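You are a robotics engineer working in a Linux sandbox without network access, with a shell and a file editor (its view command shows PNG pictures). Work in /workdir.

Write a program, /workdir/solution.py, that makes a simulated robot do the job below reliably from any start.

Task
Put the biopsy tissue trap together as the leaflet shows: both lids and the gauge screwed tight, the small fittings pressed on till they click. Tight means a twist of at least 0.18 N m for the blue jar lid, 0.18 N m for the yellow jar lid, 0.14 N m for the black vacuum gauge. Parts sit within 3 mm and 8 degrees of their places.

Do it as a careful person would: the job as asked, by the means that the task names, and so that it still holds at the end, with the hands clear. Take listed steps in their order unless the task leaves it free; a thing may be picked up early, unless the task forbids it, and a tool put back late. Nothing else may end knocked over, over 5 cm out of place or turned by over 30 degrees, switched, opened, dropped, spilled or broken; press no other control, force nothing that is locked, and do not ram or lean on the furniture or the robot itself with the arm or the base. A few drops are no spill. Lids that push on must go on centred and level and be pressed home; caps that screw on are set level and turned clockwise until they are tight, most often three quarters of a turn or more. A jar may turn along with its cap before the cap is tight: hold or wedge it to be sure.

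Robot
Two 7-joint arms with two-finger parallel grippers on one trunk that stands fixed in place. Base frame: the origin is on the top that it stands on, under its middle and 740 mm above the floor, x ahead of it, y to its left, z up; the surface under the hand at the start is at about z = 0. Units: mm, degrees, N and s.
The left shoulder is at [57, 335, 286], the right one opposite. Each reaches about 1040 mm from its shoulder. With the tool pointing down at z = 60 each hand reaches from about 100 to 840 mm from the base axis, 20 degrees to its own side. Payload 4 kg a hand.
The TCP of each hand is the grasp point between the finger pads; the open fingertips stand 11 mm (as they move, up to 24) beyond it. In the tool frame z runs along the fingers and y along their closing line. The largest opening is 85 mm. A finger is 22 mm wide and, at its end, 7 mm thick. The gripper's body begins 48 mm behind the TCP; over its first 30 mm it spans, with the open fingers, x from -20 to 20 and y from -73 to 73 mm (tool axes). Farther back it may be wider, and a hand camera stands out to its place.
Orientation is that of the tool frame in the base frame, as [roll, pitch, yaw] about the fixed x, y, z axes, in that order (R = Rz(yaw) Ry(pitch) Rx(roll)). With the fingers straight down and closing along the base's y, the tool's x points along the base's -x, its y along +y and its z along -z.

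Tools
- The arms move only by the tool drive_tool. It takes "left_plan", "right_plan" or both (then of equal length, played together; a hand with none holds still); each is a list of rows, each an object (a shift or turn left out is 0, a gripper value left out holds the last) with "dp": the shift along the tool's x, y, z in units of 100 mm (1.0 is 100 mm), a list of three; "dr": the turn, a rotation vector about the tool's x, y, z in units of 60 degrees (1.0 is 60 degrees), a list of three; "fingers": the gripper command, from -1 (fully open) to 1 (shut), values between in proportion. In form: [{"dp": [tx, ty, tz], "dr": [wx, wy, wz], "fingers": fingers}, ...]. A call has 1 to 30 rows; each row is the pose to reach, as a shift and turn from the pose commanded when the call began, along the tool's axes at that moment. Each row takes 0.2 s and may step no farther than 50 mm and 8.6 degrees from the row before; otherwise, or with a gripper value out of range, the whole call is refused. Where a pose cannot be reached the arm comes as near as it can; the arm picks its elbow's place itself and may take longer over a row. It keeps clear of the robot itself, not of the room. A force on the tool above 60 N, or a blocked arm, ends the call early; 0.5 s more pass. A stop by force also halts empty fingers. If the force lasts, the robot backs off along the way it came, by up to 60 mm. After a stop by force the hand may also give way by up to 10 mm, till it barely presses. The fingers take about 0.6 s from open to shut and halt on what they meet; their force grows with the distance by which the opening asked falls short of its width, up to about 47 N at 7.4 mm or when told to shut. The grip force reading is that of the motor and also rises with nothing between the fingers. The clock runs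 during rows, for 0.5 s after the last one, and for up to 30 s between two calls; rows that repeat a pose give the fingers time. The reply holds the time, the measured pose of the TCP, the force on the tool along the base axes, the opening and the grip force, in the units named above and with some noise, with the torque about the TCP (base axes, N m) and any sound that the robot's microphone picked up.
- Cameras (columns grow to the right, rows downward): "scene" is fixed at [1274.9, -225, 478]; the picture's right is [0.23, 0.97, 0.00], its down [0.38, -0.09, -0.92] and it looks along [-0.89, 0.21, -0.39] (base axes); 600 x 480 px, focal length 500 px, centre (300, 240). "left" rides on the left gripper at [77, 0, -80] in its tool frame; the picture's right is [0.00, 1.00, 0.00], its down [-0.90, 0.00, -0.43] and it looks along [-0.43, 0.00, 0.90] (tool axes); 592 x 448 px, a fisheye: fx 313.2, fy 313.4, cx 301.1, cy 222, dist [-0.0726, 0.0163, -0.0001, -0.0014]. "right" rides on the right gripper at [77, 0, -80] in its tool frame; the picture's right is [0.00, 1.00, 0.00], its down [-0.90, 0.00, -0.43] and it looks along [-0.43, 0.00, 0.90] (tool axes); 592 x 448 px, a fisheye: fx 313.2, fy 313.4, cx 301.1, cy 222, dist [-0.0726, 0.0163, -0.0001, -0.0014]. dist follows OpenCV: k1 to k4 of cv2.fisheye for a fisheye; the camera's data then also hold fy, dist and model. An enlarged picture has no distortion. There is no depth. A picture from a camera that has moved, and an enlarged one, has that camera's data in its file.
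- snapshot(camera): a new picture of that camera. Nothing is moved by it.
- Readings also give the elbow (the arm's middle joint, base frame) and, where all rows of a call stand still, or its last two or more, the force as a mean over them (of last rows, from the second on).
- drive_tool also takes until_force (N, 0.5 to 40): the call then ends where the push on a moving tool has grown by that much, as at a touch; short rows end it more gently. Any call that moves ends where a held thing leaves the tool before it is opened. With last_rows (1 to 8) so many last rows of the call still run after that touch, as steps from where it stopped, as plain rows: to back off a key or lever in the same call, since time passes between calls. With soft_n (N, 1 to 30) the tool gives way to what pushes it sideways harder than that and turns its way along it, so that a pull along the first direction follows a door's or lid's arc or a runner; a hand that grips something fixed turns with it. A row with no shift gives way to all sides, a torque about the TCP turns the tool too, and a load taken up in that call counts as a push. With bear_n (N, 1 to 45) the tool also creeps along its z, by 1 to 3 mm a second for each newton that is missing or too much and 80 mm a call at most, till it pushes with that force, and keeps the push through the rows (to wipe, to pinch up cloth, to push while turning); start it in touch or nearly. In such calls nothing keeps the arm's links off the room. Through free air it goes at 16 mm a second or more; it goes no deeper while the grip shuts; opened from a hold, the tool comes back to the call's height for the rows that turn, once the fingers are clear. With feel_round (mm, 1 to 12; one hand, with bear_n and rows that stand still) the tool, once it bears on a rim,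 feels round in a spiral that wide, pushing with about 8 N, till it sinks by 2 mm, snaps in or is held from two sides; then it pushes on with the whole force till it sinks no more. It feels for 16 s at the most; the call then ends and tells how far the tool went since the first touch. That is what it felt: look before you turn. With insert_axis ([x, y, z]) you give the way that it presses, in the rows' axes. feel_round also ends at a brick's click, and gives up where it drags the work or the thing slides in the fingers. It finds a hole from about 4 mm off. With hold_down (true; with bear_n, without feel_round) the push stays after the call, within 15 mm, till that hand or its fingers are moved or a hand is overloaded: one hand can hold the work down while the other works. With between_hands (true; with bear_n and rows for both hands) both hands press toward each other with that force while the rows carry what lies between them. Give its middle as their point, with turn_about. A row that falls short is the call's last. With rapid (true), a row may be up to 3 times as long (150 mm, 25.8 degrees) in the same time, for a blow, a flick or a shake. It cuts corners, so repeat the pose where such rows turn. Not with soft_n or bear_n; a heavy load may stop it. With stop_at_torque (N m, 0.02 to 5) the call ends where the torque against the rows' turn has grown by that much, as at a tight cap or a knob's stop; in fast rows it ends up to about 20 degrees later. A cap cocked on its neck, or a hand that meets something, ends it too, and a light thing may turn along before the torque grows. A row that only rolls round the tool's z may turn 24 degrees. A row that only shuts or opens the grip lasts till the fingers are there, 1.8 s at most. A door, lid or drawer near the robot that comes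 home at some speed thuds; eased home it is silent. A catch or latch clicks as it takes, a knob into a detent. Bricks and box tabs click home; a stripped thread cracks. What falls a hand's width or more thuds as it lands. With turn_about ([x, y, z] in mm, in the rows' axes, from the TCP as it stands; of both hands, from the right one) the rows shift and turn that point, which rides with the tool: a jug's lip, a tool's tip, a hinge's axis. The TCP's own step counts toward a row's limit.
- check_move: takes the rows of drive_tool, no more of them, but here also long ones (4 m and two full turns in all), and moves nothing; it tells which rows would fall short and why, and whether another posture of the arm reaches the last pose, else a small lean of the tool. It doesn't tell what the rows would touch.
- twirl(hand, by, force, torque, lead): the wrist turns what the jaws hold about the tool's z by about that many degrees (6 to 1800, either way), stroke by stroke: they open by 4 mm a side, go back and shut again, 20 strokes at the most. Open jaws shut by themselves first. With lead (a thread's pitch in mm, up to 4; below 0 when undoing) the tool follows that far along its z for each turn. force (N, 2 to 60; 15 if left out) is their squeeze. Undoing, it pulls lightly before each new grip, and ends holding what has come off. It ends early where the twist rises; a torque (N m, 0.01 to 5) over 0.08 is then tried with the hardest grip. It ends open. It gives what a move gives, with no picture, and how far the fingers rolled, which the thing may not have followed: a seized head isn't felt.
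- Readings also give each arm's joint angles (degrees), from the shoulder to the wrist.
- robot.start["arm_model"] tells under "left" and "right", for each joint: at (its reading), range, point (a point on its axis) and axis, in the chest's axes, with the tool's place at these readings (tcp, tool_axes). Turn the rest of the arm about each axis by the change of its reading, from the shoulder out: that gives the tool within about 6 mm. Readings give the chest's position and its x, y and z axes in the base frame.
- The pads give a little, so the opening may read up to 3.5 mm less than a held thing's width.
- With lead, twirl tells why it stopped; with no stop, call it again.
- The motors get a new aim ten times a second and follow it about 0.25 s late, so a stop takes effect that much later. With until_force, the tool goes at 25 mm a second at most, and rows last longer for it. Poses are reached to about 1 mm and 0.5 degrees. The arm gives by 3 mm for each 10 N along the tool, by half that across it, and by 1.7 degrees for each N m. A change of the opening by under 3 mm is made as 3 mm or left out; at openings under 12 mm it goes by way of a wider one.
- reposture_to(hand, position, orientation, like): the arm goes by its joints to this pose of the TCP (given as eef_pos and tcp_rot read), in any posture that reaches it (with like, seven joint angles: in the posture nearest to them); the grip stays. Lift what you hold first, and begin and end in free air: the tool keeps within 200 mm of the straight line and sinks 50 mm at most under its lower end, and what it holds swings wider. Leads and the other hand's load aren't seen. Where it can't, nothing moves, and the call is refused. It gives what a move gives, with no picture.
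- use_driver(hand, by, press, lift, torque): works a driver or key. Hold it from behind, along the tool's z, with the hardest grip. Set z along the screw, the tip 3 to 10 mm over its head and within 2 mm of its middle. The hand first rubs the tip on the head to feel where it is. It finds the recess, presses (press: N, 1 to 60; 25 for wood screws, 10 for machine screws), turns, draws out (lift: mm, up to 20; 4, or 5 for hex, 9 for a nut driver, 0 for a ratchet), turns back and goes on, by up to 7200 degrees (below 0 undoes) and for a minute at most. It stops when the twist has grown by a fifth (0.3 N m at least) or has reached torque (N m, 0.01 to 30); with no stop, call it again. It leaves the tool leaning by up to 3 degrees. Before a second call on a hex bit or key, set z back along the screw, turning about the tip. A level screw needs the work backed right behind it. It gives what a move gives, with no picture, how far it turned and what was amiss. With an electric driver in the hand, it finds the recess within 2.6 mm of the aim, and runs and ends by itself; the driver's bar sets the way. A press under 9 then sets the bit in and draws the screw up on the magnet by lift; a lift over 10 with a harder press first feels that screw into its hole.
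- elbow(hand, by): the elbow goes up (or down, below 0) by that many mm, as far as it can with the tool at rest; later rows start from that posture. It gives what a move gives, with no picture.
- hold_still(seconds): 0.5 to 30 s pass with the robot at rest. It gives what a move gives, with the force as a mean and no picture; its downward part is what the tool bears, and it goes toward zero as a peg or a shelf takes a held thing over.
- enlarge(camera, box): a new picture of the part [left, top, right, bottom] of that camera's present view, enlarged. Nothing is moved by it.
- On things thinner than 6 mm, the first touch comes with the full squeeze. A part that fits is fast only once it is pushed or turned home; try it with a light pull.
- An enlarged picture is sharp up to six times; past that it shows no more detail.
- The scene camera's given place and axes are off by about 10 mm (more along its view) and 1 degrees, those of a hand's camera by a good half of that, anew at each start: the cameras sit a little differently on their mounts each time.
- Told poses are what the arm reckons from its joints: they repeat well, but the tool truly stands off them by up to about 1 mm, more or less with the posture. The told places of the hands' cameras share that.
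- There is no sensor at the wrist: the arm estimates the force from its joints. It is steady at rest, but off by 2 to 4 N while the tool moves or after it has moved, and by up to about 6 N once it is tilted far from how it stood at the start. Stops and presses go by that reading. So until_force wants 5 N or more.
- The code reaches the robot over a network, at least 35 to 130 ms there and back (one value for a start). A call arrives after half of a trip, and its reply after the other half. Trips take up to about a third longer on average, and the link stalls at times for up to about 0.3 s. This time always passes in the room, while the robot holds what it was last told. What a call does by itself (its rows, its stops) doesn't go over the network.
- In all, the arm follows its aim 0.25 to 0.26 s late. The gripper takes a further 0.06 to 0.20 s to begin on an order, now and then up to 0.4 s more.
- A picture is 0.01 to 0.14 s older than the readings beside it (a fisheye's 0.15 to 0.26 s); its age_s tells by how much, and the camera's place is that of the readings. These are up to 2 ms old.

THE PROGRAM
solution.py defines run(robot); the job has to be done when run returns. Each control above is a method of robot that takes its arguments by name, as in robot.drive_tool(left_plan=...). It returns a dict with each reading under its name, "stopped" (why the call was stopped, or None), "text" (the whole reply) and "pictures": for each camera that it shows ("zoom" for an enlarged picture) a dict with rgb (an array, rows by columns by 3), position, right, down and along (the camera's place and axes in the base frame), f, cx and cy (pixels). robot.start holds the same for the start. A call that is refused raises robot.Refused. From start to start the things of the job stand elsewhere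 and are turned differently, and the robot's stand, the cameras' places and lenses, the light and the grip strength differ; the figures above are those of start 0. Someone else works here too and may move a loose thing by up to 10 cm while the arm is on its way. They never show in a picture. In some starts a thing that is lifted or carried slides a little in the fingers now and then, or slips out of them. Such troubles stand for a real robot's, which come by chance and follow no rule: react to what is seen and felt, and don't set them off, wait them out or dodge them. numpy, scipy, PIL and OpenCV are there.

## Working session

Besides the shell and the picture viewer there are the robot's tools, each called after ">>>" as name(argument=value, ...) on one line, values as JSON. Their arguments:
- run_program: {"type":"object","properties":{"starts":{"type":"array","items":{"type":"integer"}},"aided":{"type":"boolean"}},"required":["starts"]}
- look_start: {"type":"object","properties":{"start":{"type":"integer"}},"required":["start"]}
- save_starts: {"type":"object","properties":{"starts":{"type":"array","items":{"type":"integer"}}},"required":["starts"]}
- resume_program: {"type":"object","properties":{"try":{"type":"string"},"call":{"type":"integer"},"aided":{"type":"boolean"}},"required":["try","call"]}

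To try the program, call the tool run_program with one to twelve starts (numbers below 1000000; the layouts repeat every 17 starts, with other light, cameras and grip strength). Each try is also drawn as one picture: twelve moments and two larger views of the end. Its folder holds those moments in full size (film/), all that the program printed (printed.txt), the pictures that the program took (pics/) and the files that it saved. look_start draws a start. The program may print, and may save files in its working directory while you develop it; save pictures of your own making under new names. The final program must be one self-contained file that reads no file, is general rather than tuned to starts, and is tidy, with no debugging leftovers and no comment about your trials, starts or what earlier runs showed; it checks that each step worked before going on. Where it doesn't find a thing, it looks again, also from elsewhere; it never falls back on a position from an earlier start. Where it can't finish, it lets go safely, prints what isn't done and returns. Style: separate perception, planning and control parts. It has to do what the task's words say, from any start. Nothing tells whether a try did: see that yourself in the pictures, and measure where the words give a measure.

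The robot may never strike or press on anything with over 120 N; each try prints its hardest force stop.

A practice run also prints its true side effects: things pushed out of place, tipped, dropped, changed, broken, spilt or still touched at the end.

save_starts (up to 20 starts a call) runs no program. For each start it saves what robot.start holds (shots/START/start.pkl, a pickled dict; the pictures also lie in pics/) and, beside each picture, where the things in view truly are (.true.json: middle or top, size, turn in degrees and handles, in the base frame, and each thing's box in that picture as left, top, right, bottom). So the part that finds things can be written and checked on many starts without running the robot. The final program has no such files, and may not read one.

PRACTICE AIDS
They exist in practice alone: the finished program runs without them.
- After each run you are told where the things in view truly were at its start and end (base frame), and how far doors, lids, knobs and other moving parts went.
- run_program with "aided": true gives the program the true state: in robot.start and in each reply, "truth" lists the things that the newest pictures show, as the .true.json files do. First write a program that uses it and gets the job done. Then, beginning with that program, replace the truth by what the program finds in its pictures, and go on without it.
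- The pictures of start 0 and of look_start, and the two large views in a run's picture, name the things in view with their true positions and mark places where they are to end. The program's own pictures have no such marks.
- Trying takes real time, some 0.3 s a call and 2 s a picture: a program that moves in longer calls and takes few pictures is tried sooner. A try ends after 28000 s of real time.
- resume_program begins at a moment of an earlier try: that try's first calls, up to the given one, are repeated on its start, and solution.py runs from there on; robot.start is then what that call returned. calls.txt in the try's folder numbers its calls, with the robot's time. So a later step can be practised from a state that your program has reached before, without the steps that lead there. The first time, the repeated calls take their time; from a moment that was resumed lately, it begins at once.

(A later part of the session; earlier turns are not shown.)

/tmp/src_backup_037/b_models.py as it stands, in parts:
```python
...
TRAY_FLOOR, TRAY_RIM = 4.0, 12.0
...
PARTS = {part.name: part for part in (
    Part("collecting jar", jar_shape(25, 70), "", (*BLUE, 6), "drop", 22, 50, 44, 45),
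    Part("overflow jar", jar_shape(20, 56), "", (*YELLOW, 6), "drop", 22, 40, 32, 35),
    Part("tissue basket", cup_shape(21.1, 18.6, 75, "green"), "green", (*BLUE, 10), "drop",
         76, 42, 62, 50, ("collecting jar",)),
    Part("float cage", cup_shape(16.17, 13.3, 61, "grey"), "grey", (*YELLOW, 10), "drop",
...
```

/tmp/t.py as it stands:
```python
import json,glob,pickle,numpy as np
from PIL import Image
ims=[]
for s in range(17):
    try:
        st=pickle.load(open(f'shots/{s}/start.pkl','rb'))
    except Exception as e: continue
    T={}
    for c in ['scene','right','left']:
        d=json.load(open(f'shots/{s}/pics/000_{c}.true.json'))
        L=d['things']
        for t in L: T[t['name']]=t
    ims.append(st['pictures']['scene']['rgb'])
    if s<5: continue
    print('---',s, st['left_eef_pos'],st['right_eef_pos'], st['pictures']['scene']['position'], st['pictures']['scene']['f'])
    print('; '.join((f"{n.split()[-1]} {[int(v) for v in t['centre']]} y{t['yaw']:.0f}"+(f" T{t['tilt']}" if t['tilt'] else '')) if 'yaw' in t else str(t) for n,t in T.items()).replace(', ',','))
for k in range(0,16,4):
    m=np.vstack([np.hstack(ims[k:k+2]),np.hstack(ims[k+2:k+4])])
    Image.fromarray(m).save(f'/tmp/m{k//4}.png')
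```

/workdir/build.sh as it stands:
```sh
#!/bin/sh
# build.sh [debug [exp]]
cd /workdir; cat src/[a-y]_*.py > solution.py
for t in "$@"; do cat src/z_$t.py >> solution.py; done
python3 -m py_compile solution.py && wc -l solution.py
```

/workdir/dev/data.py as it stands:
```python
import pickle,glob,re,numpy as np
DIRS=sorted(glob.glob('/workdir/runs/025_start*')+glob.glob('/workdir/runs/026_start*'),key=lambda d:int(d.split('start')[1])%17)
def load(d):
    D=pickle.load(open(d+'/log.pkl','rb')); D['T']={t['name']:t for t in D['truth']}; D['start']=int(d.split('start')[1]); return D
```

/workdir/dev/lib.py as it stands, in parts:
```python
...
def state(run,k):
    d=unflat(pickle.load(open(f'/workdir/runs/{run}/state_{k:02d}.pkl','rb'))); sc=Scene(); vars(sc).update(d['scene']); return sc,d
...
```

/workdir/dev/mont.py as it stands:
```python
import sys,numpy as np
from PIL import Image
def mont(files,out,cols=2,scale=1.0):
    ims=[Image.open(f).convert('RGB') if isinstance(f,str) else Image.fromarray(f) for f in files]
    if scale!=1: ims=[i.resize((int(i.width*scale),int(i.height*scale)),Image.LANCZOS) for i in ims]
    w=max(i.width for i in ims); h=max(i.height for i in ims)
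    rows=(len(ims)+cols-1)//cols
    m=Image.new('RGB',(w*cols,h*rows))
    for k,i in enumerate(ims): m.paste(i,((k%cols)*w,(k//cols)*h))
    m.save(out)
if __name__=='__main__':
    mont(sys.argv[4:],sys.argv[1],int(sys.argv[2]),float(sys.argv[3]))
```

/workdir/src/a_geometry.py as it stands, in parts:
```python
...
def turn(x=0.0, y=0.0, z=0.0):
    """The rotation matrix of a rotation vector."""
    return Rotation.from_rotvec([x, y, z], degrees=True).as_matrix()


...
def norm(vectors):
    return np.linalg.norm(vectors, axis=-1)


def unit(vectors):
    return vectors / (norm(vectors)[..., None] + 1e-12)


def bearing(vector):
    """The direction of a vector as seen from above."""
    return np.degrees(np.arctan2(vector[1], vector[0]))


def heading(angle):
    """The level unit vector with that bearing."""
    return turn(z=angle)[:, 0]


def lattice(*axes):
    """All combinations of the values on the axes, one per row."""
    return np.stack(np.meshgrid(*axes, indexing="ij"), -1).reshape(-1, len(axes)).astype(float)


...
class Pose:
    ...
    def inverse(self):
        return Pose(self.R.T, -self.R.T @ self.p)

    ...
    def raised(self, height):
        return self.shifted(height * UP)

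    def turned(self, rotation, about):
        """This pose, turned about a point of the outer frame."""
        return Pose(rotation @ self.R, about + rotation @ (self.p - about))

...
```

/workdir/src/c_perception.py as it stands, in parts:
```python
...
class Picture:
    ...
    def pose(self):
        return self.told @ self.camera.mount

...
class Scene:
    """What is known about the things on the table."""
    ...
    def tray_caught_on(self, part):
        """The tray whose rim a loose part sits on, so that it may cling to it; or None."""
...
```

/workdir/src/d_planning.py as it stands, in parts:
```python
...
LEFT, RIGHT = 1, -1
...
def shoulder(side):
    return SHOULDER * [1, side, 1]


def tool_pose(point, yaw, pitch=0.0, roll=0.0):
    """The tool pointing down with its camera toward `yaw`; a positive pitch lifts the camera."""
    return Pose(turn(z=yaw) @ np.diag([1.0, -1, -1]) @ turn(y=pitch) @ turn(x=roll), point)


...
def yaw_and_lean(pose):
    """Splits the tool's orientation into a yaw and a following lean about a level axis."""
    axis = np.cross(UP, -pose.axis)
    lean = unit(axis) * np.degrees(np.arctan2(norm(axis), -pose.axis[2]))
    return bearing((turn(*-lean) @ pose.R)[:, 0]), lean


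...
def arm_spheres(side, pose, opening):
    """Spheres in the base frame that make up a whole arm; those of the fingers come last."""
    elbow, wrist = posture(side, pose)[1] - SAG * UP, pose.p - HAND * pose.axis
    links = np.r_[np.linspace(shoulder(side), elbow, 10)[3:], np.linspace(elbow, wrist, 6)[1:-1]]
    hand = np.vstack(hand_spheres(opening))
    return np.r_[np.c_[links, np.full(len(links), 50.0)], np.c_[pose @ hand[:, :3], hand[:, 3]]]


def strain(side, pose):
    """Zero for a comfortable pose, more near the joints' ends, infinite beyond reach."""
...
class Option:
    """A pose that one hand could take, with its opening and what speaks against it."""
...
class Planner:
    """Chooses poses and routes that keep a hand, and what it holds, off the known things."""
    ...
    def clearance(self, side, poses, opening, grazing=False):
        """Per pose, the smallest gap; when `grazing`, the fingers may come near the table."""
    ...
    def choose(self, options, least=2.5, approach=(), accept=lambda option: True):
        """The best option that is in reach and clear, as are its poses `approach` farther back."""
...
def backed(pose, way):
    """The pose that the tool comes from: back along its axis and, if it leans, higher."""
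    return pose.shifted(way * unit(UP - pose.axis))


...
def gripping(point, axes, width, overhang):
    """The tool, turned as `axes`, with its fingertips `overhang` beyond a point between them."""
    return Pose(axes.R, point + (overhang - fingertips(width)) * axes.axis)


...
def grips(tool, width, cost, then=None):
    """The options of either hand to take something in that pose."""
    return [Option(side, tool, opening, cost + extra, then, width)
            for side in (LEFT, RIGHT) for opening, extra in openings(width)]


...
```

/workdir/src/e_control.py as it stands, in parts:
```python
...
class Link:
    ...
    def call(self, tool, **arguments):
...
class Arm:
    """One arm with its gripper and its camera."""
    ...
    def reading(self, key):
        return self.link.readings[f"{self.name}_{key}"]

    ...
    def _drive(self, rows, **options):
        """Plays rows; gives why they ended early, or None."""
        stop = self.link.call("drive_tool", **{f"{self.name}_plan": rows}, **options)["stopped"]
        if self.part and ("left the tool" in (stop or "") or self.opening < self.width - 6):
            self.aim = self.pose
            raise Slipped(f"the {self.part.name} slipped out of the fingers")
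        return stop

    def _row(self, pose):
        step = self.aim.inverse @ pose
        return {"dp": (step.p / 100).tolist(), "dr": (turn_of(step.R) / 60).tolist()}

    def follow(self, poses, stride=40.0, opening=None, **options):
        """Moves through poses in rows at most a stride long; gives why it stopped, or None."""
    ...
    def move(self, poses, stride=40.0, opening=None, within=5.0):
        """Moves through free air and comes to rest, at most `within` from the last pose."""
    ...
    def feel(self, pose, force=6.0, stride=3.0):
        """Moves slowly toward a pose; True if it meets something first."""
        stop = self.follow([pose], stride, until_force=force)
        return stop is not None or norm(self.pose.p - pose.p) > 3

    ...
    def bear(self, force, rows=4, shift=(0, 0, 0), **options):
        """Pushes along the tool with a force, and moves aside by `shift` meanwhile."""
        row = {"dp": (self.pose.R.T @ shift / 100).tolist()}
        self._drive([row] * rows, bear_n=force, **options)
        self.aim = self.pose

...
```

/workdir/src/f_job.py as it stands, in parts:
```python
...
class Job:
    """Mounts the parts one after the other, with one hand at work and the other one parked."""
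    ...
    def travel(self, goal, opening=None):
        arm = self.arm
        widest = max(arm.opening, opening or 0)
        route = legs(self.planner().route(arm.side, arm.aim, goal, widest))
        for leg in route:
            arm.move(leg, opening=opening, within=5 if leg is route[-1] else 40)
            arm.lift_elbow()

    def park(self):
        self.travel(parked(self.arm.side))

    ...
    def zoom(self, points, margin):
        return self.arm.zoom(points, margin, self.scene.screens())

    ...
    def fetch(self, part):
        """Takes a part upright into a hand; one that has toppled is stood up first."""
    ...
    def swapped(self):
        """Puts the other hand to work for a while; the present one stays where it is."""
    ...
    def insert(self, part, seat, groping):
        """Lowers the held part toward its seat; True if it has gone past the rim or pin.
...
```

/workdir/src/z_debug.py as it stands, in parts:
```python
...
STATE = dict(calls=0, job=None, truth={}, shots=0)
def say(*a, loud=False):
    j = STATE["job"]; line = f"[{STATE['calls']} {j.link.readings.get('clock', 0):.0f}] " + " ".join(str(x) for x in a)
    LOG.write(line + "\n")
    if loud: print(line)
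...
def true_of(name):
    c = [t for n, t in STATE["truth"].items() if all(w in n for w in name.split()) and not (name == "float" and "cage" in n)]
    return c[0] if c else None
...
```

```bash
cd /workdir && cat > src/z_exp.py <<'E'
RESUME = "/workdir/runs/037_start66/state_00.pkl"
Scene.tray_caught_on = lambda self, part: None
def experiment(job):
    part = PARTS["link pipe"]
    for a in job.arms.values(): a.aim = a.pose
    def lift(self, height):
        start = self.aim; edge = np.array([254.5, 344.3, 4.5]); cur = [start]
        def go(poses, tag):
            self.aim = cur[0]; stop = self._drive([self._row(p) for p in poses]); cur[0] = poses[-1]
            job.link.call("snapshot", camera="scene"); t, p = true_of("fittings tray"), true_of("link pipe")
            say(tag, f"{self.pose.p[2] - start.p[2]:.1f}", self.reading("ft_force"), self.reading("moment"), t["centre"], t["yaw"], t["tilt"], p["centre"], p["yaw"], p["tilt"], stop or "", loud=True)
        last = 0
        for a in (10, 20, 30, 40, 50, 60):
            go([start.turned(turn(x=b), edge) for b in list(np.linspace(last, a, 4)[1:]) + [a]], f"LEAN {a}"); last = a
        top = cur[0]
        for k in (4, 8, 14): go([top.raised(k)] * 3, f"LIFT {k}")
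        self.aim = self.pose
        return True
    Arm.lift = lift
    try: job.fetch(part)
    except Trouble as t: print(t)
    print(job.link.sounds)
E
./build.sh debug exp
```

```text
2569 solution.py
```

>>> resume_program(try="037_start66", call=81, aided=true)

```text
start 66: the program ran to its end; ended at 176 s after 31 calls; force stops 0; side effects: tt link is still touched; picture: runs/041_start66/film.png
truly, at the start (base frame, mm): trap stand middle [454.0, 49.0, 16.0], turned 62.0 degrees; collecting jar middle [564.0, -249.0, 39.0], turned 132.0 degrees; overflow jar middle [498.0, -175.0, 32.0], turned 132.0 degrees; green tissue basket middle [630.0, -191.0, 42.0], turned 132.0 degrees; white float cage middle [538.0, -102.0, 35.0], turned 55.0 degrees; orange float middle [230.0, 81.0, 18.0], turned 135.0 degrees; grey link pipe middle [296.0, 351.0, 25.0], turned -180.0 degrees; blue jar lid middle [698.0, -129.0, 20.0], turned 132.0 degrees; yellow jar lid middle [634.0, -19.0, 20.0], turned 87.0 degrees; purple check valve middle [267.0, 222.0, 13.0], turned -13.0 degrees; white air filter middle [73.0, 132.0, 18.0], turned 138.0 degrees; silver hose barb middle [318.0, 191.0, 20.0], turned 135.0 degrees; black vacuum gauge middle [269.0, 141.0, 17.0], turned 135.0 degrees; red regulator knob middle [201.0, 169.0, 13.0], turned 54.0 degrees; brass silencer middle [366.0, 250.0, 13.0], turned -132.0 degrees; trap leaflet middle [294.0, -213.0, 133.0], turned 135.0 degrees
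truly, at the end (base frame, mm): trap stand middle [454.0, 49.0, 16.0], turned 62.0 degrees; collecting jar middle [564.0, -249.0, 39.0], turned 132.0 degrees; overflow jar middle [498.0, -175.0, 32.0], turned 132.0 degrees; green tissue basket middle [630.0, -191.0, 42.0], turned 132.0 degrees; white float cage middle [538.0, -102.0, 35.0], turned 55.0 degrees; orange float middle [224.0, 47.0, 19.0], turned 134.0 degrees; grey link pipe middle [296.0, 316.0, 31.0], turned 178.0 degrees; blue jar lid middle [698.0, -129.0, 20.0], turned 132.0 degrees; yellow jar lid middle [634.0, -19.0, 20.0], turned 87.0 degrees; purple check valve middle [287.0, 182.0, 15.0], turned -12.0 degrees; white air filter middle [68.0, 125.0, 18.0], turned -132.0 degrees; silver hose barb middle [315.0, 155.0, 22.0], turned 134.0 degrees; black vacuum gauge middle [264.0, 107.0, 18.0], turned 134.0 degrees; red regulator knob middle [197.0, 136.0, 16.0], turned 52.0 degrees; brass silencer middle [366.0, 217.0, 15.0], turned -131.0 degrees; trap fittings tray middle [250.0, 164.0, 9.0], turned 133.0 degrees
[96 165] LEAN 10 -0.2 [-1.5, 0.9, 0.4] [-0.1, -0.11, -0.11] [254.0, 193.0, 6.0] 135.0 0 [296.0, 346.0, 26.0] 180.0 1 
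[98 166] LEAN 20 -1.3 [1.3, 2.8, 1.8] [-0.27, 0.09, -0.02] [254.0, 187.0, 7.0] 135.0 0 [296.0, 340.0, 27.0] 180.0 1 
[100 168] LEAN 30 -3.4 [-0.3, -0.8, 1.1] [-0.22, -0.15, -0.05] [253.0, 181.0, 6.0] 134.0 0 [297.0, 333.0, 26.0] 179.0 2 
[102 169] LEAN 40 -5.8 [2.0, 5.3, 5.8] [-0.02, 0.2, 0.11] [252.0, 178.0, 6.0] 134.0 0 [296.0, 330.0, 26.0] 179.0 2 
[104 171] LEAN 50 -8.4 [3.6, 8.8, 14.9] [-0.29, 0.24, 0.17] [251.0, 174.0, 6.0] 134.0 0 [296.0, 325.0, 26.0] 178.0 3 
[106 172] LEAN 60 -11.7 [4.6, 12.3, 23.5] [0.0, 0.17, -0.1] [250.0, 172.0, 6.0] 134.0 0 [295.0, 324.0, 25.0] 178.0 3 
[108 174] LIFT 4 -11.2 [1.5, 9.9, 9.5] [0.02, 0.08, -0.21] [250.0, 169.0, 6.0] 134.0 0 [295.0, 321.0, 25.0] 178.0 2 
[110 175] LIFT 8 -11.0 [1.1, 5.0, 2.6] [-0.32, 0.07, -0.16] [250.0, 166.0, 6.0] 134.0 0 [296.0, 317.0, 26.0] 178.0 2 
[112 176] LIFT 14 -5.9 [0.2, -0.3, 1.9] [-0.14, -0.01, -0.44] [250.0, 164.0, 9.0] 133.0 1 [296.0, 316.0, 31.0] 178.0 2 
[]
```

```bash
cd /workdir && cat > src/z_exp.py <<'E'
RESUME = "/workdir/runs/037_start66/state_00.pkl"
sock = np.array([254.5, 352.8, 9])
def upright_grips(part, pose):
    leans = [0, -10, 10, -20, 20, -30, 30]
    for flip, along, pitch, roll in lattice([-90, 90], [36], leans, leans):
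        axes = tool_pose(pose.p, flip, pitch, roll)
        tool = gripping(np.array([0, along, part.waist]), axes, part.width, part.waist - part.tips)
        yield from grips(pose @ tool, part.width, abs(along) / 3 + np.hypot(pitch, roll) / 3)
def plan_steadying(scene, tray, hold):
    options = []
    for x, y, yaw, lean in lattice(np.arange(-90, 91, 10), np.arange(-120, 121, 10), np.arange(0, 360, 30), [0, 10, 20]):
        point = tray @ (x, y, TRAY_FLOOR + lean / 5)
        away = (point - hold.pose.p) * [1, 1, 0]
        if 50 < norm(away) < 190:
            axes = tool_pose(point, yaw).turned(turn(*lean * heading(bearing(away) + 90)), point)
            options.append(Option(-hold.side, gripping(point, axes, 0, 0), 0, norm(point - sock) / 6 + lean / 10))
    return Planner(scene, hold=hold).choose(options, 10, approach=(20, 45)).pose
@contextmanager
def tray_held(self, tool):
    try:
        with self.swapped() as holder:
            self.travel(backed(tool, 40), 0)
            holder.move([tool.raised(10)], 12)
            holder.feel(tool.raised(-6))
            for f in (15, 30, 45, 45):
                load = np.array(holder.reading("ft_force"))
                inward = unit((shoulder(holder.side) - holder.pose.p) * [1, 1, 0])
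                holder.bear(f, 5, shift=0.2 * (f - load[2]) * inward + 0.3 * load * [1, 1, 0], hold_down=True)
        yield
    finally:
        with self.swapped() as holder:
            holder.follow([backed(holder.pose, 50)], 15)
            self.park()
Job.tray_held = tray_held
def experiment(job):
    part = PARTS["link pipe"]; STATE["both"] = True
    for a in job.arms.values(): a.aim = a.pose
    def lift(self, height):
        start = self.aim; cur = [start]; say("grip", start.p, yaw_and_lean(start), loud=True)
        def go(poses, tag):
            self.aim = cur[0]; stop = self._drive([self._row(p) for p in poses]); cur[0] = poses[-1]
            job.link.call("snapshot", camera="scene"); t, p = true_of("fittings tray"), true_of("link pipe")
            say(tag, f"{self.pose.p[2] - start.p[2]:.1f}", self.reading("ft_force"), self.reading("moment"), job.arms[-self.side].reading("ft_force"), t["centre"], t["yaw"], t["tilt"], p["centre"], p["yaw"], p["tilt"], stop or "", loud=True)
            return self.reading("ft_force")[2] > -3 and self.pose.p[2] - start.p[2] > 4
        for k in (3, 6, 9, 12, 15, 18):
            if go([start.raised(k)] * 3, "LIFT"): return True
            if self.reading("ft_force")[2] < -28: break
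        for axis in (heading(90),):
            last = 0
            for a in (6, -6, 6, -12, 6, -18, 0):
                if go([start.turned(turn(*b * axis), sock).raised(k) for b in list(np.linspace(last, a, 7)[1:]) + [a]], f"TWIST {axis} {a}"): return True
                last = a
        go([start] * 3, "BACK"); self.aim = self.pose
        return False
    Arm.lift = lift
    try: job.fetch(part)
    except Trouble as t: print(t)
    print(job.link.sounds)
E
./build.sh debug exp
```

```text
2605 solution.py
```

>>> resume_program(try="037_start66", call=81, aided=true)

```text
start 66: the program crashed; ended at 172 s after 12 calls; force stops 0; side effects: none; picture: runs/042_start66/film.png
truly, at the start (base frame, mm): trap stand middle [454.0, 49.0, 16.0], turned 62.0 degrees; collecting jar middle [564.0, -249.0, 39.0], turned 132.0 degrees; overflow jar middle [498.0, -175.0, 32.0], turned 132.0 degrees; green tissue basket middle [630.0, -191.0, 42.0], turned 132.0 degrees; white float cage middle [538.0, -102.0, 35.0], turned 55.0 degrees; orange float middle [230.0, 81.0, 18.0], turned 135.0 degrees; grey link pipe middle [296.0, 351.0, 25.0], turned -180.0 degrees; blue jar lid middle [698.0, -129.0, 20.0], turned 132.0 degrees; yellow jar lid middle [634.0, -19.0, 20.0], turned 87.0 degrees; purple check valve middle [267.0, 222.0, 13.0], turned -13.0 degrees; white air filter middle [73.0, 132.0, 18.0], turned 138.0 degrees; silver hose barb middle [318.0, 191.0, 20.0], turned 135.0 degrees; black vacuum gauge middle [269.0, 141.0, 17.0], turned 135.0 degrees; red regulator knob middle [201.0, 169.0, 13.0], turned 54.0 degrees; brass silencer middle [366.0, 250.0, 13.0], turned -132.0 degrees; trap leaflet middle [294.0, -213.0,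 133.0], turned 135.0 degrees
truly, at the end (base frame, mm): trap stand middle [454.0, 49.0, 16.0], turned 62.0 degrees; collecting jar middle [564.0, -249.0, 39.0], turned 132.0 degrees; overflow jar middle [498.0, -175.0, 32.0], turned 132.0 degrees; green tissue basket middle [630.0, -191.0, 42.0], turned 132.0 degrees; white float cage middle [538.0, -102.0, 35.0], turned 55.0 degrees; orange float middle [230.0, 81.0, 18.0], turned 135.0 degrees; grey link pipe middle [296.0, 351.0, 25.0], turned -180.0 degrees; blue jar lid middle [698.0, -129.0, 20.0], turned 132.0 degrees; yellow jar lid middle [634.0, -19.0, 20.0], turned 87.0 degrees; purple check valve middle [267.0, 222.0, 13.0], turned -13.0 degrees; white air filter middle [73.0, 132.0, 18.0], turned 138.0 degrees; silver hose barb middle [318.0, 191.0, 20.0], turned 135.0 degrees; black vacuum gauge middle [269.0, 141.0, 17.0], turned 135.0 degrees; red regulator knob middle [201.0, 169.0, 13.0], turned 54.0 degrees; brass silencer middle [366.0, 250.0, 13.0], turned -132.0 degrees; trap fittings tray middle [255.0, 198.0, 6.0], turned 135.0 degrees
Traceback (most recent call last):
  File "solution.py", line 2545, in run
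    if "experiment" in globals(): return experiment(job)
                                         ~~~~~~~~~~^^^^^
  File "solution.py", line 2603, in experiment
    try: job.fetch(part)
         ~~~~~~~~~^^^^^^
  File "solution.py", line 2020, in fetch
    self.take(part, grip)
    ~~~~~~~~~^^^^^^^^^^^^
  File "solution.py", line 2431, in <lambda>
    new = functools.wraps(old)(lambda *a, **k: f(old, *a, **k))
                                               ~^^^^^^^^^^^^^^
  File "solution.py", line 2514, in _
    y, l = yaw_and_lean(grip.pose); say("take", part.name, self.arm.name, f"yaw {y:.0f} lean {norm(l):.0f} op {grip.opening}", grip.then and f"then {grip.then.tilt:.0f}"); old(self, part, grip)
                                                                                                                                                                            ~~~^^^^^^^^^^^^^^^^^^
  File "solution.py", line 2034, in take
    steadying = tray and plan_steadying(self.scene, tray, replace(grip, pose=tool))
                         ~~~~~~~~~~~~~~^^^^^^^^^^^^^^^^^^^^^^^^^^^^^^^^^^^^^^^^^^^^
  File "solution.py", line 2564, in plan_steadying
    return Planner(scene, hold=hold).choose(options, 10, approach=(20, 45)).pose
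           ^^^^^^^^^^^^^^^^^^^^^^^^^^^^^^^^^^^^^^^^^^^^^^^^^^^^^^^^^^^^^^^^^^^^^
AttributeError: 'NoneType' object has no attribute 'pose'
```

```bash
cd /workdir && grep take runs/042_start66/log.txt; cat > /tmp/t8.py <<'E'
import sys,os; sys.path.insert(0,'/workdir/dev')
from lib import *
sc,d=state('037_start66',0); n='link pipe'; part=PARTS[n]
tray=sc.tray_caught_on(part); pose=sc.loose[n]; sock=pose@(0,42,0); print(sock)
P0=Planner(sc,[n])
for side,flip,along,pitch,roll in lattice([1,-1],[-90,90],[36],[0,-20,20,-30,30],[0,-20,20]):
    axes=tool_pose(pose.p,flip,pitch,roll)
    tool=pose@gripping(np.array([0,along,part.waist]),axes,part.width,part.waist-part.tips)
    s=strain(side,tool)
    if s>8: continue
    g=Option(int(side),tool,25,width=12); gap=P0.clearance(g.side,[tool,backed(tool,40)],25,True).min()
    P=Planner(sc,hold=g); options=[]
    for x,y,yaw,lean in lattice(np.arange(-90,91,15),np.arange(-120,121,15),np.arange(0,360,30),[0,10,20]):
        point=tray@(x,y,TRAY_FLOOR+lean/5); away=(point-g.pose.p)*[1,1,0]
        if 50<norm(away)<190:
            axes=tool_pose(point,yaw).turned(turn(*lean*heading(bearing(away)+90)),point)
            options.append(Option(-g.side,gripping(point,axes,0,0),0,norm(point-sock)/6))
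    b=P.choose(options,10,approach=(20,45))
    print(side,flip,pitch,roll,tool.axis,f'{s:.1f} gap {gap:.0f}',b and (tray.inverse@b.pose.p,norm(yaw_and_lean(b.pose)[1])))
E
python3 /tmp/t8.py
```

```text
[91 167] take link pipe right yaw -0 lean 10 op 32 None
[254.56 352.8    5.16]
1.0 -90.0 -20.0 0.0 [-0.34  0.01 -0.94] 0.9 gap 16 (array([ 71.92, -37.4 ,  30.54]), np.float64(19.999999999941522))
1.0 -90.0 -20.0 -20.0 [-0.32 -0.33 -0.89] 0.2 gap 13 (array([ 53.92, -69.5 ,  30.54]), np.float64(19.999999999941522))
1.0 -90.0 -20.0 20.0 [-0.31  0.35 -0.88] 0.9 gap 15 (array([72.97, -7.05, 30.54]), np.float64(19.999999999941522))
1.0 -90.0 -30.0 0.0 [-0.49  0.01 -0.87] 0.0 gap 15 (array([ 55.13, -53.4 ,  30.54]), np.float64(19.999999999941522))
1.0 -90.0 -30.0 -20.0 [-0.47 -0.33 -0.82] 0.0 gap 13 (array([ 70.36, -68.24,  30.54]), np.float64(19.999999999941522))
1.0 -90.0 -30.0 20.0 [-0.46  0.35 -0.82] 0.0 gap 15 (array([ 72.81, -22.09,  30.54]), np.float64(19.99999999994153))
-1.0 -90.0 0.0 0.0 [ 0.01  0.   -1.  ] 6.2 gap -10 None
-1.0 -90.0 0.0 20.0 [ 0.01  0.34 -0.94] 2.2 gap 15 (array([-64.09, -74.22,  29.62]), np.float64(9.999999999942412))
-1.0 -90.0 -20.0 20.0 [-0.31  0.35 -0.88] 1.2 gap 17 None
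-1.0 -90.0 20.0 0.0 [ 0.35 -0.   -0.94] 4.9 gap -16 None
-1.0 -90.0 20.0 20.0 [ 0.33  0.34 -0.88] 3.9 gap 14 None
-1.0 -90.0 -30.0 20.0 [-0.46  0.35 -0.82] 1.0 gap 16 (array([26.14, 22.24, 30.54]), np.float64(19.99999999994152))
-1.0 -90.0 30.0 0.0 [ 0.51 -0.   -0.86] 5.3 gap -51 None
-1.0 -90.0 30.0 20.0 [ 0.48  0.34 -0.81] 6.1 gap -4 None
-1.0 90.0 0.0 0.0 [ 0.01  0.   -1.  ] 6.2 gap -10 None
-1.0 90.0 0.0 -20.0 [ 0.01  0.34 -0.94] 2.9 gap 15 (array([ -8.1 , -88.73,  30.54]), np.float64(19.999999999941522))
-1.0 90.0 -20.0 0.0 [ 0.35 -0.   -0.94] 4.9 gap -16 None
-1.0 90.0 -20.0 -20.0 [ 0.33  0.34 -0.88] 3.8 gap 4 None
-1.0 90.0 20.0 -20.0 [-0.31  0.35 -0.88] 4.2 gap 17 None
-1.0 90.0 -30.0 0.0 [ 0.51 -0.   -0.86] 5.3 gap -51 None
-1.0 90.0 -30.0 -20.0 [ 0.48  0.34 -0.81] 4.3 gap -19 None
-1.0 90.0 30.0 -20.0 [-0.46  0.35 -0.82] 4.4 gap 16 (array([26.14, 22.24, 30.54]), np.float64(19.999999999941522))
```

```bash
cd /workdir && sed -i 's/    part = PARTS\["link pipe"\]; STATE\["both"\] = True/    part = PARTS["link pipe"]; STATE["both"] = True; job.mishaps[RIGHT] = 20/' src/z_exp.py && ./build.sh debug exp
```

```text
2605 solution.py
```

>>> resume_program(try="037_start66", call=81, aided=true)

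```text
start 66: the program ran to its end; ended at 215 s after 42 calls; force stops 0; side effects: tt link is still touched; picture: runs/043_start66/film.png
truly, at the start (base frame, mm): trap stand middle [454.0, 49.0, 16.0], turned 62.0 degrees; collecting jar middle [564.0, -249.0, 39.0], turned 132.0 degrees; overflow jar middle [498.0, -175.0, 32.0], turned 132.0 degrees; green tissue basket middle [630.0, -191.0, 42.0], turned 132.0 degrees; white float cage middle [538.0, -102.0, 35.0], turned 55.0 degrees; orange float middle [230.0, 81.0, 18.0], turned 135.0 degrees; grey link pipe middle [296.0, 351.0, 25.0], turned -180.0 degrees; blue jar lid middle [698.0, -129.0, 20.0], turned 132.0 degrees; yellow jar lid middle [634.0, -19.0, 20.0], turned 87.0 degrees; purple check valve middle [267.0, 222.0, 13.0], turned -13.0 degrees; white air filter middle [73.0, 132.0, 18.0], turned 138.0 degrees; silver hose barb middle [318.0, 191.0, 20.0], turned 135.0 degrees; black vacuum gauge middle [269.0, 141.0, 17.0], turned 135.0 degrees; red regulator knob middle [201.0, 169.0, 13.0], turned 54.0 degrees; brass silencer middle [366.0, 250.0, 13.0], turned -132.0 degrees; trap leaflet middle [294.0, -213.0, 133.0], turned 135.0 degrees
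truly, at the end (base frame, mm): trap stand middle [454.0, 49.0, 16.0], turned 62.0 degrees; collecting jar middle [564.0, -249.0, 39.0], turned 132.0 degrees; overflow jar middle [498.0, -175.0, 32.0], turned 132.0 degrees; green tissue basket middle [630.0, -191.0, 42.0], turned 132.0 degrees; white float cage middle [538.0, -102.0, 35.0], turned 55.0 degrees; orange float middle [231.0, 82.0, 18.0], turned 135.0 degrees; grey link pipe middle [299.0, 352.0, 27.0], turned 180.0 degrees; blue jar lid middle [698.0, -129.0, 20.0], turned 132.0 degrees; yellow jar lid middle [634.0, -19.0, 20.0], turned 87.0 degrees; purple check valve middle [268.0, 223.0, 13.0], turned -13.0 degrees; white air filter middle [73.0, 132.0, 18.0], turned 138.0 degrees; silver hose barb middle [320.0, 191.0, 20.0], turned 135.0 degrees; black vacuum gauge middle [270.0, 142.0, 17.0], turned 135.0 degrees; red regulator knob middle [203.0, 170.0, 13.0], turned 53.0 degrees; brass silencer middle [367.0, 250.0, 13.0], turned -132.0 degrees; trap fittings tray middle [256.0, 199.0, 6.0], turned 135.0 degrees
[103 188] grip [266.2 350.9  54.8] (np.float64(0.076784372215234), array([-0.1, 20.1,  0. ]))
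[105 189] LIFT -0.2 [-0.2, 0.2, -10.4] [0.03, -0.21, 0.04] [-2.1, -11.7, 44.1] [255.0, 198.0, 6.0] 135.0 0 [297.0, 351.0, 26.0] 180.0 0 
[107 190] LIFT -0.1 [1.3, -0.3, -21.3] [0.07, -0.35, 0.04] [-2.1, -11.7, 44.2] [255.0, 198.0, 6.0] 135.0 0 [297.0, 351.0, 26.0] 180.0 1 
[109 191] LIFT 0.1 [1.8, -0.3, -30.3] [0.05, -0.44, 0.05] [-2.1, -11.5, 44.1] [255.0, 198.0, 6.0] 135.0 0 [296.0, 351.0, 26.0] 180.0 1 
[111 194] TWIST [0. 1. 0.] 6 0.8 [-4.9, 1.1, -25.9] [-0.24, -0.26, -0.03] [-2.2, -11.5, 44.1] [255.0, 198.0, 6.0] 135.0 0 [296.0, 351.0, 26.0] 180.0 1 
[113 196] TWIST [0. 1. 0.] -6 3.3 [4.7, -1.9, -26.8] [0.17, -0.27, -0.12] [-2.2, -11.4, 44.1] [255.0, 198.0, 6.0] 135.0 0 [296.0, 351.0, 27.0] 180.0 2 
[115 198] TWIST [0. 1. 0.] 6 3.4 [-5.2, 0.3, -18.1] [-0.23, -0.29, -0.15] [-2.2, -11.4, 44.1] [255.0, 198.0, 6.0] 135.0 0 [296.0, 351.0, 27.0] 180.0 1 
[117 200] TWIST [0. 1. 0.] -12 5.9 [8.1, -2.6, -18.5] [0.15, 0.01, 0.05] [-2.5, -13.7, 45.1] [255.0, 198.0, 6.0] 135.0 0 [296.0, 351.0, 28.0] 180.0 2 
[119 202] TWIST [0. 1. 0.] 6 6.8 [-4.4, -2.8, -2.1] [-0.21, -0.12, -0.04] [-2.0, -12.1, 44.8] [255.0, 198.0, 6.0] 135.0 0 [296.0, 351.0, 27.0] 180.0 2 
[]
```

```bash
cd /workdir && cat > /tmp/t8.py <<'E'
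import sys,os; sys.path.insert(0,'/workdir/dev')
from lib import *
sc,d=state('037_start66',0); n='link pipe'; part=PARTS[n]
tray=sc.tray_caught_on(part); pose=sc.loose[n]; sock=pose@(0,42,0); print(sock)
hinge=tray@(108.5,-106,8.5); ax=tray.R[:,1]
P0=Planner(sc,[n])
for side,flip,along,pitch,roll in lattice([1,-1],[-90,90],[0],[0,-20,20,-30,30],[0,-20,20,-30,30]):
    axes=tool_pose(pose.p,flip,pitch,roll)
    tool=pose@gripping(np.array([0,along,part.waist]),axes,part.width,part.waist-part.tips)
    s=strain(side,tool)
    if s>8: continue
    gap=P0.clearance(int(side),[tool,backed(tool,40)],25,True).min()
    best=0
    for a in range(0,100,5):
        q=tool.turned(turn(*a*ax),hinge)
        if strain(side,q)==np.inf or P0.clearance(int(side),[q],12,True)[0]<5: break
        best=a
    if best>30: print(side,flip,pitch,roll,tool.axis,f'{s:.1f} gap {gap:.0f}',best,q.p)
E
python3 /tmp/t8.py
```

```text
[254.56 352.8    5.16]
1.0 -90.0 0.0 -20.0 [ 0.   -0.34 -0.94] 4.6 gap 14 60 [258.   397.35  48.87]
1.0 -90.0 0.0 -30.0 [-0.   -0.5  -0.87] 1.8 gap 12 45 [267.14 390.48  53.67]
1.0 -90.0 -20.0 0.0 [-0.34  0.01 -0.94] 0.0 gap 15 80 [250.26 405.44  43.26]
1.0 -90.0 -20.0 -20.0 [-0.32 -0.33 -0.89] 0.0 gap 15 55 [265.01 395.43  54.27]
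1.0 -90.0 -20.0 -30.0 [-0.3  -0.49 -0.82] 0.0 gap 13 45 [271.55 390.84  55.74]
1.0 -90.0 -30.0 0.0 [-0.49  0.01 -0.87] 0.0 gap 15 80 [252.5  405.75  44.96]
1.0 -90.0 -30.0 -20.0 [-0.47 -0.33 -0.82] 0.0 gap 14 60 [264.75 398.18  52.91]
1.0 -90.0 -30.0 20.0 [-0.46  0.35 -0.82] 0.0 gap 15 35 [278.18 372.97  65.67]
1.0 -90.0 -30.0 -30.0 [-0.43 -0.49 -0.75] 0.0 gap 11 45 [273.94 390.65  56.29]
1.0 90.0 0.0 20.0 [ 0.   -0.34 -0.94] 5.0 gap 14 55 [260.53 394.73  51.52]
1.0 90.0 0.0 30.0 [-0.   -0.5  -0.87] 1.8 gap 12 45 [267.14 390.48  53.67]
1.0 90.0 20.0 30.0 [-0.3  -0.49 -0.82] 4.2 gap 13 45 [271.55 390.84  55.74]
-1.0 -90.0 -20.0 30.0 [-0.28  0.51 -0.81] 0.8 gap 13 40 [271.91 373.98  65.27]
```

```bash
cd /workdir && cat > src/z_exp.py <<'E'
RESUME = "/workdir/runs/037_start66/state_00.pkl"
Scene.tray_caught_on = lambda self, part: None
def upright_grips(part, pose):
    axes = tool_pose(pose.p, -90, -25, 0)
    tool = gripping(np.array([0, 0, part.waist]), axes, part.width, part.waist - part.tips)
    yield from grips(pose @ tool, part.width, 0)
def experiment(job):
    part = PARTS["link pipe"]; job.mishaps[RIGHT] = 20
    for a in job.arms.values(): a.aim = a.pose
    tray = min(job.scene.trays, key=lambda t: t.p[0])
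    def lift(self, height):
        start = self.aim; hinge = tray @ (108.5, -106, 8.5); cur = [start]
        def go(poses, tag):
            self.aim = cur[0]; stop = self._drive([self._row(p) for p in poses]); cur[0] = poses[-1]
            job.link.call("snapshot", camera="scene"); t, p = true_of("fittings tray"), true_of("link pipe")
            say(tag, self.pose.p - poses[-1].p, self.reading("ft_force"), self.reading("moment"), t["centre"], t["yaw"], t["tilt"], p["centre"], p["yaw"], p["tilt"], stop or "", loud=True)
            self.zoom(np.array([hinge]), 30)
        last = 0
        for a in (10, 20, 30, 40, 50, 60, 70, 78):
            go([start.turned(turn(*b * tray.R[:, 1]), hinge).raised(min(b / 10, 3)) for b in list(np.linspace(last, a, 4)[1:]) + [a]], f"LEAN {a}"); last = a
        top = cur[0]
        for k in (4, 8, 14): go([top.raised(k)] * 3, f"LIFT {k}")
        self.aim = self.pose
        return True
    Arm.lift = lift
    try: job.fetch(part)
    except Trouble as t: print(t)
    print(job.link.sounds)
E
./build.sh debug exp
```

```text
2575 solution.py
```

>>> resume_program(try="037_start66", call=81, aided=true)

```text
start 66: the program ran to its end; ended at 181 s after 46 calls; force stops 0; side effects: tt link is still touched; picture: runs/044_start66/film.png
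truly, at the start (base frame, mm): trap stand middle [454.0, 49.0, 16.0], turned 62.0 degrees; collecting jar middle [564.0, -249.0, 39.0], turned 132.0 degrees; overflow jar middle [498.0, -175.0, 32.0], turned 132.0 degrees; green tissue basket middle [630.0, -191.0, 42.0], turned 132.0 degrees; white float cage middle [538.0, -102.0, 35.0], turned 55.0 degrees; orange float middle [230.0, 81.0, 18.0], turned 135.0 degrees; grey link pipe middle [296.0, 351.0, 25.0], turned -180.0 degrees; blue jar lid middle [698.0, -129.0, 20.0], turned 132.0 degrees; yellow jar lid middle [634.0, -19.0, 20.0], turned 87.0 degrees; purple check valve middle [267.0, 222.0, 13.0], turned -13.0 degrees; white air filter middle [73.0, 132.0, 18.0], turned 138.0 degrees; silver hose barb middle [318.0, 191.0, 20.0], turned 135.0 degrees; black vacuum gauge middle [269.0, 141.0, 17.0], turned 135.0 degrees; red regulator knob middle [201.0, 169.0, 13.0], turned 54.0 degrees; brass silencer middle [366.0, 250.0, 13.0], turned -132.0 degrees; trap leaflet middle [294.0, -213.0, 133.0], turned 135.0 degrees
truly, at the end (base frame, mm): trap stand middle [454.0, 49.0, 16.0], turned 62.0 degrees; collecting jar middle [564.0, -249.0, 39.0], turned 132.0 degrees; overflow jar middle [498.0, -175.0, 32.0], turned 132.0 degrees; green tissue basket middle [630.0, -191.0, 42.0], turned 132.0 degrees; white float cage middle [538.0, -102.0, 35.0], turned 55.0 degrees; orange float middle [200.0, 121.0, 70.0], turned 135.0 degrees; grey link pipe middle [267.0, 386.0, 47.0], turned -180.0 degrees; blue jar lid middle [698.0, -129.0, 20.0], turned 132.0 degrees; yellow jar lid middle [634.0, -19.0, 20.0], turned 87.0 degrees; purple check valve middle [146.0, 279.0, 20.0], turned -20.0 degrees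; white air filter middle [73.0, 132.0, 18.0], turned 138.0 degrees; silver hose barb middle [261.0, 258.0, 57.0], turned 142.0 degrees; black vacuum gauge middle [239.0, 181.0, 65.0], turned 134.0 degrees; red regulator knob middle [176.0, 206.0, 42.0], turned 53.0 degrees; brass silencer middle [220.0, 247.0, 43.0], turned 42.0 degrees; trap fittings tray middle [229.0, 234.0, 41.0], turned 133.0 degrees
[96 165] LEAN 10 [ 0.1 -0.5 -0.3] [-0.9, -1.2, -2.4] [0.19, -0.02, 0.04] [254.0, 201.0, 8.0] 136.0 1 [293.0, 355.0, 31.0] -179.0 2 
[99 167] LEAN 20 [ 0.4 -0.6 -0.1] [3.3, 0.6, -2.3] [0.03, 0.36, 0.26] [251.0, 206.0, 10.0] 136.0 2 [289.0, 359.0, 34.0] -179.0 3 
[102 168] LEAN 30 [-0.3 -0.4 -0.2] [0.4, -0.8, -1.9] [-0.21, 0.17, 0.6] [246.0, 212.0, 11.0] 136.0 2 [284.0, 365.0, 38.0] -180.0 5 
[105 170] LEAN 40 [ 0.4 -0.2 -0.5] [0.2, -0.4, -1.9] [-0.2, 0.18, 0.71] [240.0, 218.0, 11.0] 135.0 2 [280.0, 370.0, 38.0] 179.0 8 
[108 172] LEAN 50 [ 0.1 -0.8  0. ] [0.7, -1.6, 0.2] [-0.04, 0.52, 0.75] [237.0, 223.0, 13.0] 135.0 2 [276.0, 374.0, 39.0] 179.0 10 
[111 173] LEAN 60 [ 0.7 -0.8 -0.3] [0.7, -0.1, -1.9] [-0.42, 0.56, 0.8] [234.0, 226.0, 23.0] 134.0 8 [273.0, 378.0, 38.0] 179.0 15 
[114 175] LEAN 70 [ 0.6 -1.5  3.5] [3.9, -0.5, 8.2] [-0.4, 0.79, 0.53] [232.0, 229.0, 34.0] 134.0 15 [269.0, 381.0, 39.0] -180.0 20 
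[117 176] LEAN 78 [ 0.7 -2.6  7.7] [4.6, 0.6, 17.0] [-0.73, 0.67, 0.46] [230.0, 231.0, 41.0] 134.0 19 [267.0, 383.0, 41.0] -178.0 24 
[120 178] LIFT 4 [ 0.4 -3.   4. ] [1.6, -2.2, 8.8] [-0.61, 0.44, 0.64] [230.0, 231.0, 41.0] 134.0 19 [267.0, 383.0, 41.0] -178.0 24 
[123 179] LIFT 8 [-0.4 -1.2  0.7] [0.4, -1.7, -0.1] [-0.33, 0.56, 0.73] [229.0, 233.0, 41.0] 134.0 19 [266.0, 385.0, 42.0] -178.0 24 
[126 181] LIFT 14 [ 0.1 -1.  -0. ] [-0.5, -1.5, -1.0] [-0.25, 0.45, 0.55] [229.0, 234.0, 41.0] 133.0 17 [267.0, 386.0, 47.0] -180.0 24 
[]
```

```bash
cd /workdir && cat > src/z_exp.py <<'E'
RESUME = "/workdir/runs/037_start66/state_00.pkl"
sock = np.array([254.5, 352.8, 9])
def upright_grips(part, pose):
    axes = tool_pose(pose.p, -90, -30, 0)
    tool = gripping(np.array([0, -20, part.waist]), axes, part.width, part.waist - part.tips)
    yield from grips(pose @ tool, part.width, 0)
def plan_steadying(scene, tray, hold):
    options = []
    for x, y, yaw, lean in lattice(np.arange(-90, 91, 10), np.arange(-120, 121, 10), np.arange(0, 360, 30), [20]):
        point = tray @ (x, y, TRAY_FLOOR + lean / 5)
        away = (point - sock - [30, 0, 0]) * [1, 1, 0]
        if 50 < norm(away) < 190:
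            axes = tool_pose(point, yaw).turned(turn(*lean * heading(bearing(away) + 90)), point)
            options.append(Option(-hold.side, gripping(point, axes, 0, 0), 0, norm(away) / 6 + lean / 10))
    P = Planner(scene, hold=hold); P.other_arm[-hold.side] = np.vstack([arm_spheres(hold.side, hold.pose.turned(turn(y=-a), sock), 12) for a in (0, 15, 30, 45)])
    return P.choose(options, 10, approach=(20, 45)).pose
@contextmanager
def tray_held(self, tool):
    try:
        with self.swapped() as holder:
            self.travel(backed(tool, 40), 0)
            holder.move([tool.raised(10)], 12)
            holder.feel(tool.raised(-6))
            for f in (15, 30, 45, 45):
                load = np.array(holder.reading("ft_force"))
                inward = unit((shoulder(holder.side) - holder.pose.p) * [1, 1, 0])
                holder.bear(f, 5, shift=0.2 * (f - load[2]) * inward + 0.3 * load * [1, 1, 0], hold_down=True)
        yield
    finally:
        with self.swapped() as holder:
            holder.follow([backed(holder.pose, 50)], 15)
            self.park()
Job.tray_held = tray_held
def experiment(job):
    part = PARTS["link pipe"]; STATE["both"] = True; job.mishaps[RIGHT] = 20
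    for a in job.arms.values(): a.aim = a.pose
    def lift(self, height):
        start = self.aim; cur = [start]; say("grip", start.p, yaw_and_lean(start), job.arms[-1].pose.p, loud=True)
        def go(poses, tag):
            self.aim = cur[0]; stop = self._drive([self._row(p) for p in poses]); cur[0] = poses[-1]
            job.link.call("snapshot", camera="scene"); t, p = true_of("fittings tray"), true_of("link pipe")
            say(tag, self.pose.p - poses[-1].p, self.reading("ft_force"), self.reading("moment"), job.arms[-self.side].reading("ft_force"), t["centre"], t["yaw"], t["tilt"], p["centre"], p["yaw"], p["tilt"], stop or "", loud=True)
            self.zoom(np.array([sock]), 30)
        last = 0
        for a in (6, 12, 18, 24, 30, 36, 42, 48, 30, 15, 0):
            go([start.turned(turn(y=-b), sock).raised(min(b / 3, 5)) for b in list(np.linspace(last, a, 4)[1:]) + [a]], f"PEEL {a}"); last = a
        for k in (4, 8): go([start.raised(k)] * 3, f"LIFT {k}")
        go([start] * 3, "BACK"); self.aim = self.pose
        return False
    Arm.lift = lift
    try: job.fetch(part)
    except Trouble as t: print(t)
    print(job.link.sounds)
E
./build.sh debug exp
```

```text
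2600 solution.py
```

>>> resume_program(try="037_start66", call=81, aided=true)

```text
start 66: the program ran to its end; ended at 220 s after 69 calls; force stops 0; side effects: tt link is still touched; picture: runs/045_start66/film.png
truly, at the start (base frame, mm): trap stand middle [454.0, 49.0, 16.0], turned 62.0 degrees; collecting jar middle [564.0, -249.0, 39.0], turned 132.0 degrees; overflow jar middle [498.0, -175.0, 32.0], turned 132.0 degrees; green tissue basket middle [630.0, -191.0, 42.0], turned 132.0 degrees; white float cage middle [538.0, -102.0, 35.0], turned 55.0 degrees; orange float middle [230.0, 81.0, 18.0], turned 135.0 degrees; grey link pipe middle [296.0, 351.0, 25.0], turned -180.0 degrees; blue jar lid middle [698.0, -129.0, 20.0], turned 132.0 degrees; yellow jar lid middle [634.0, -19.0, 20.0], turned 87.0 degrees; purple check valve middle [267.0, 222.0, 13.0], turned -13.0 degrees; white air filter middle [73.0, 132.0, 18.0], turned 138.0 degrees; silver hose barb middle [318.0, 191.0, 20.0], turned 135.0 degrees; black vacuum gauge middle [269.0, 141.0, 17.0], turned 135.0 degrees; red regulator knob middle [201.0, 169.0, 13.0], turned 54.0 degrees; brass silencer middle [366.0, 250.0, 13.0], turned -132.0 degrees; trap leaflet middle [294.0, -213.0, 133.0], turned 135.0 degrees
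truly, at the end (base frame, mm): trap stand middle [454.0, 49.0, 16.0], turned 62.0 degrees; collecting jar middle [564.0, -249.0, 39.0], turned 132.0 degrees; overflow jar middle [498.0, -175.0, 32.0], turned 132.0 degrees; green tissue basket middle [630.0, -191.0, 42.0], turned 132.0 degrees; white float cage middle [538.0, -102.0, 35.0], turned 55.0 degrees; orange float middle [230.0, 82.0, 18.0], turned 136.0 degrees; grey link pipe middle [291.0, 354.0, 23.0], turned -179.0 degrees; blue jar lid middle [698.0, -129.0, 20.0], turned 132.0 degrees; yellow jar lid middle [634.0, -19.0, 20.0], turned 87.0 degrees; purple check valve middle [265.0, 224.0, 13.0], turned -12.0 degrees; white air filter middle [73.0, 132.0, 18.0], turned 138.0 degrees; silver hose barb middle [315.0, 194.0, 20.0], turned 136.0 degrees; black vacuum gauge middle [267.0, 144.0, 17.0], turned 136.0 degrees; red regulator knob middle [199.0, 170.0, 13.0], turned 55.0 degrees; brass silencer middle [362.0, 255.0, 13.0], turned -130.0 degrees; trap fittings tray middle [252.0, 200.0, 6.0], turned 136.0 degrees
[104 187] grip [325.4 351.2  53.5] (np.float64(-0.016669171555824498), array([-0.1, 30.2,  0. ])) [298.8 245.9  29.9]
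[106 188] PEEL 6 [ 0.8 -0.4 -4.4] [2.3, 0.2, -12.9] [0.0, -0.48, -0.05] [-2.1, -8.9, 44.3] [254.0, 198.0, 6.0] 135.0 0 [295.0, 351.0, 28.0] 180.0 3 
[109 190] PEEL 12 [ 1.2 -1.2 -7.8] [4.2, -3.4, -24.8] [0.47, -0.3, -0.08] [-1.3, -8.9, 45.5] [254.0, 198.0, 6.0] 135.0 0 [293.0, 351.0, 30.0] -180.0 8 
[112 192] PEEL 18 [-1.9 -1.3 -9.6] [3.3, -3.4, -32.7] [0.05, -0.31, -0.13] [-5.0, -7.6, 45.3] [251.0, 200.0, 6.0] 136.0 0 [286.0, 351.0, 33.0] -180.0 12 
[115 193] PEEL 24 [ 2.2 -0.8 -1.5] [-0.7, 0.3, 0.1] [0.08, -0.05, -0.06] [-3.5, -6.6, 45.0] [252.0, 200.0, 6.0] 136.0 0 [288.0, 350.0, 31.0] 180.0 12 stopped in row 2 (left hand): the held thing left the tool; the commanded pose is now the measured one
[118 194] PEEL 30 [ 1.9 -0.8 -0.8] [-1.5, -0.9, -1.1] [0.28, -0.08, -0.13] [-3.7, -7.0, 45.4] [252.0, 200.0, 6.0] 136.0 0 [288.0, 350.0, 31.0] 180.0 12 
[121 196] PEEL 36 [ 2.9 -1.  -0.6] [1.0, -0.6, 0.2] [0.14, 0.1, -0.03] [-3.7, -7.0, 45.6] [252.0, 200.0, 6.0] 136.0 0 [288.0, 350.0, 31.0] 180.0 12 
[124 197] PEEL 42 [11.3 -0.8 -3.3] [-0.1, -0.5, 0.3] [0.12, -0.02, -0.13] [-3.7, -6.9, 45.3] [252.0, 200.0, 6.0] 136.0 0 [288.0, 350.0, 31.0] 180.0 12 
[127 199] PEEL 48 [19.3 -1.  -5. ] [-0.8, -0.5, 1.2] [0.14, -0.03, -0.15] [-3.6, -6.9, 45.3] [252.0, 200.0, 6.0] 136.0 0 [288.0, 350.0, 31.0] 180.0 12 
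[130 200] PEEL 30 [16.  -0.8 -9.5] [-1.7, 1.1, 4.1] [-0.28, -0.03, 0.01] [-3.8, -6.8, 45.3] [252.0, 200.0, 6.0] 136.0 0 [288.0, 351.0, 31.0] -180.0 12 
[133 202] PEEL 15 [10.1  1.4 -4.7] [-7.5, 4.2, 25.9] [0.06, 0.03, -0.14] [-3.7, -6.9, 45.3] [252.0, 200.0, 6.0] 136.0 0 [290.0, 352.0, 26.0] -179.0 7 
[136 204] PEEL 0 [ 5.6  4.8 11. ] [2.9, 8.4, 55.7] [-0.17, -0.03, 0.06] [-3.7, -6.7, 44.8] [252.0, 200.0, 6.0] 136.0 0 [291.0, 354.0, 23.0] -179.0 3 
[139 205] LIFT 4 [5.3 5.6 7. ] [-1.5, 11.1, 50.7] [-0.08, 0.04, -0.01] [-3.6, -6.8, 45.0] [252.0, 200.0, 6.0] 136.0 0 [291.0, 354.0, 23.0] -179.0 3 
[142 206] LIFT 8 [5.3 5.5 3.1] [-6.3, 12.8, 45.3] [-0.02, 0.09, -0.06] [-3.7, -6.8, 45.0] [252.0, 200.0, 6.0] 136.0 0 [291.0, 354.0, 23.0] -179.0 3 
[145 208] BACK [ 5.4  5.8 10.9] [2.3, 10.2, 54.8] [-0.15, 0.01, 0.03] [-3.7, -6.8, 44.9] [252.0, 200.0, 6.0] 136.0 0 [291.0, 354.0, 23.0] -179.0 3 
the link pipe does not come loose
[]
```

```bash
cd /workdir && ls runs/045_start66/pics runs/044_start66/pics | grep zoom.png | tr '\n' ' '; python3 dev/mont.py /tmp/m.png 3 0.7 $(ls runs/045_start66/pics/*zoom.png | sed -n '4p;6p;9p') $(ls runs/044_start66/pics/*zoom.png | sed -n '4p;7p;10p')
```

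```text
100_zoom.png 107_zoom.png 110_zoom.png 118_zoom.png 121_zoom.png 124_zoom.png 127_zoom.png 130_zoom.png 133_zoom.png 136_zoom.png 139_zoom.png 142_zoom.png 145_zoom.png 148_zoom.png 100_zoom.png 107_zoom.png 110_zoom.png 131_zoom.png 134_zoom.png 137_zoom.png 140_zoom.png 143_zoom.png 146_zoom.png 149_zoom.png 152_zoom.png 155_zoom.png 158_zoom.png 161_zoom.png 164_zoom.png 167_zoom.png 170_zoom.png 
```

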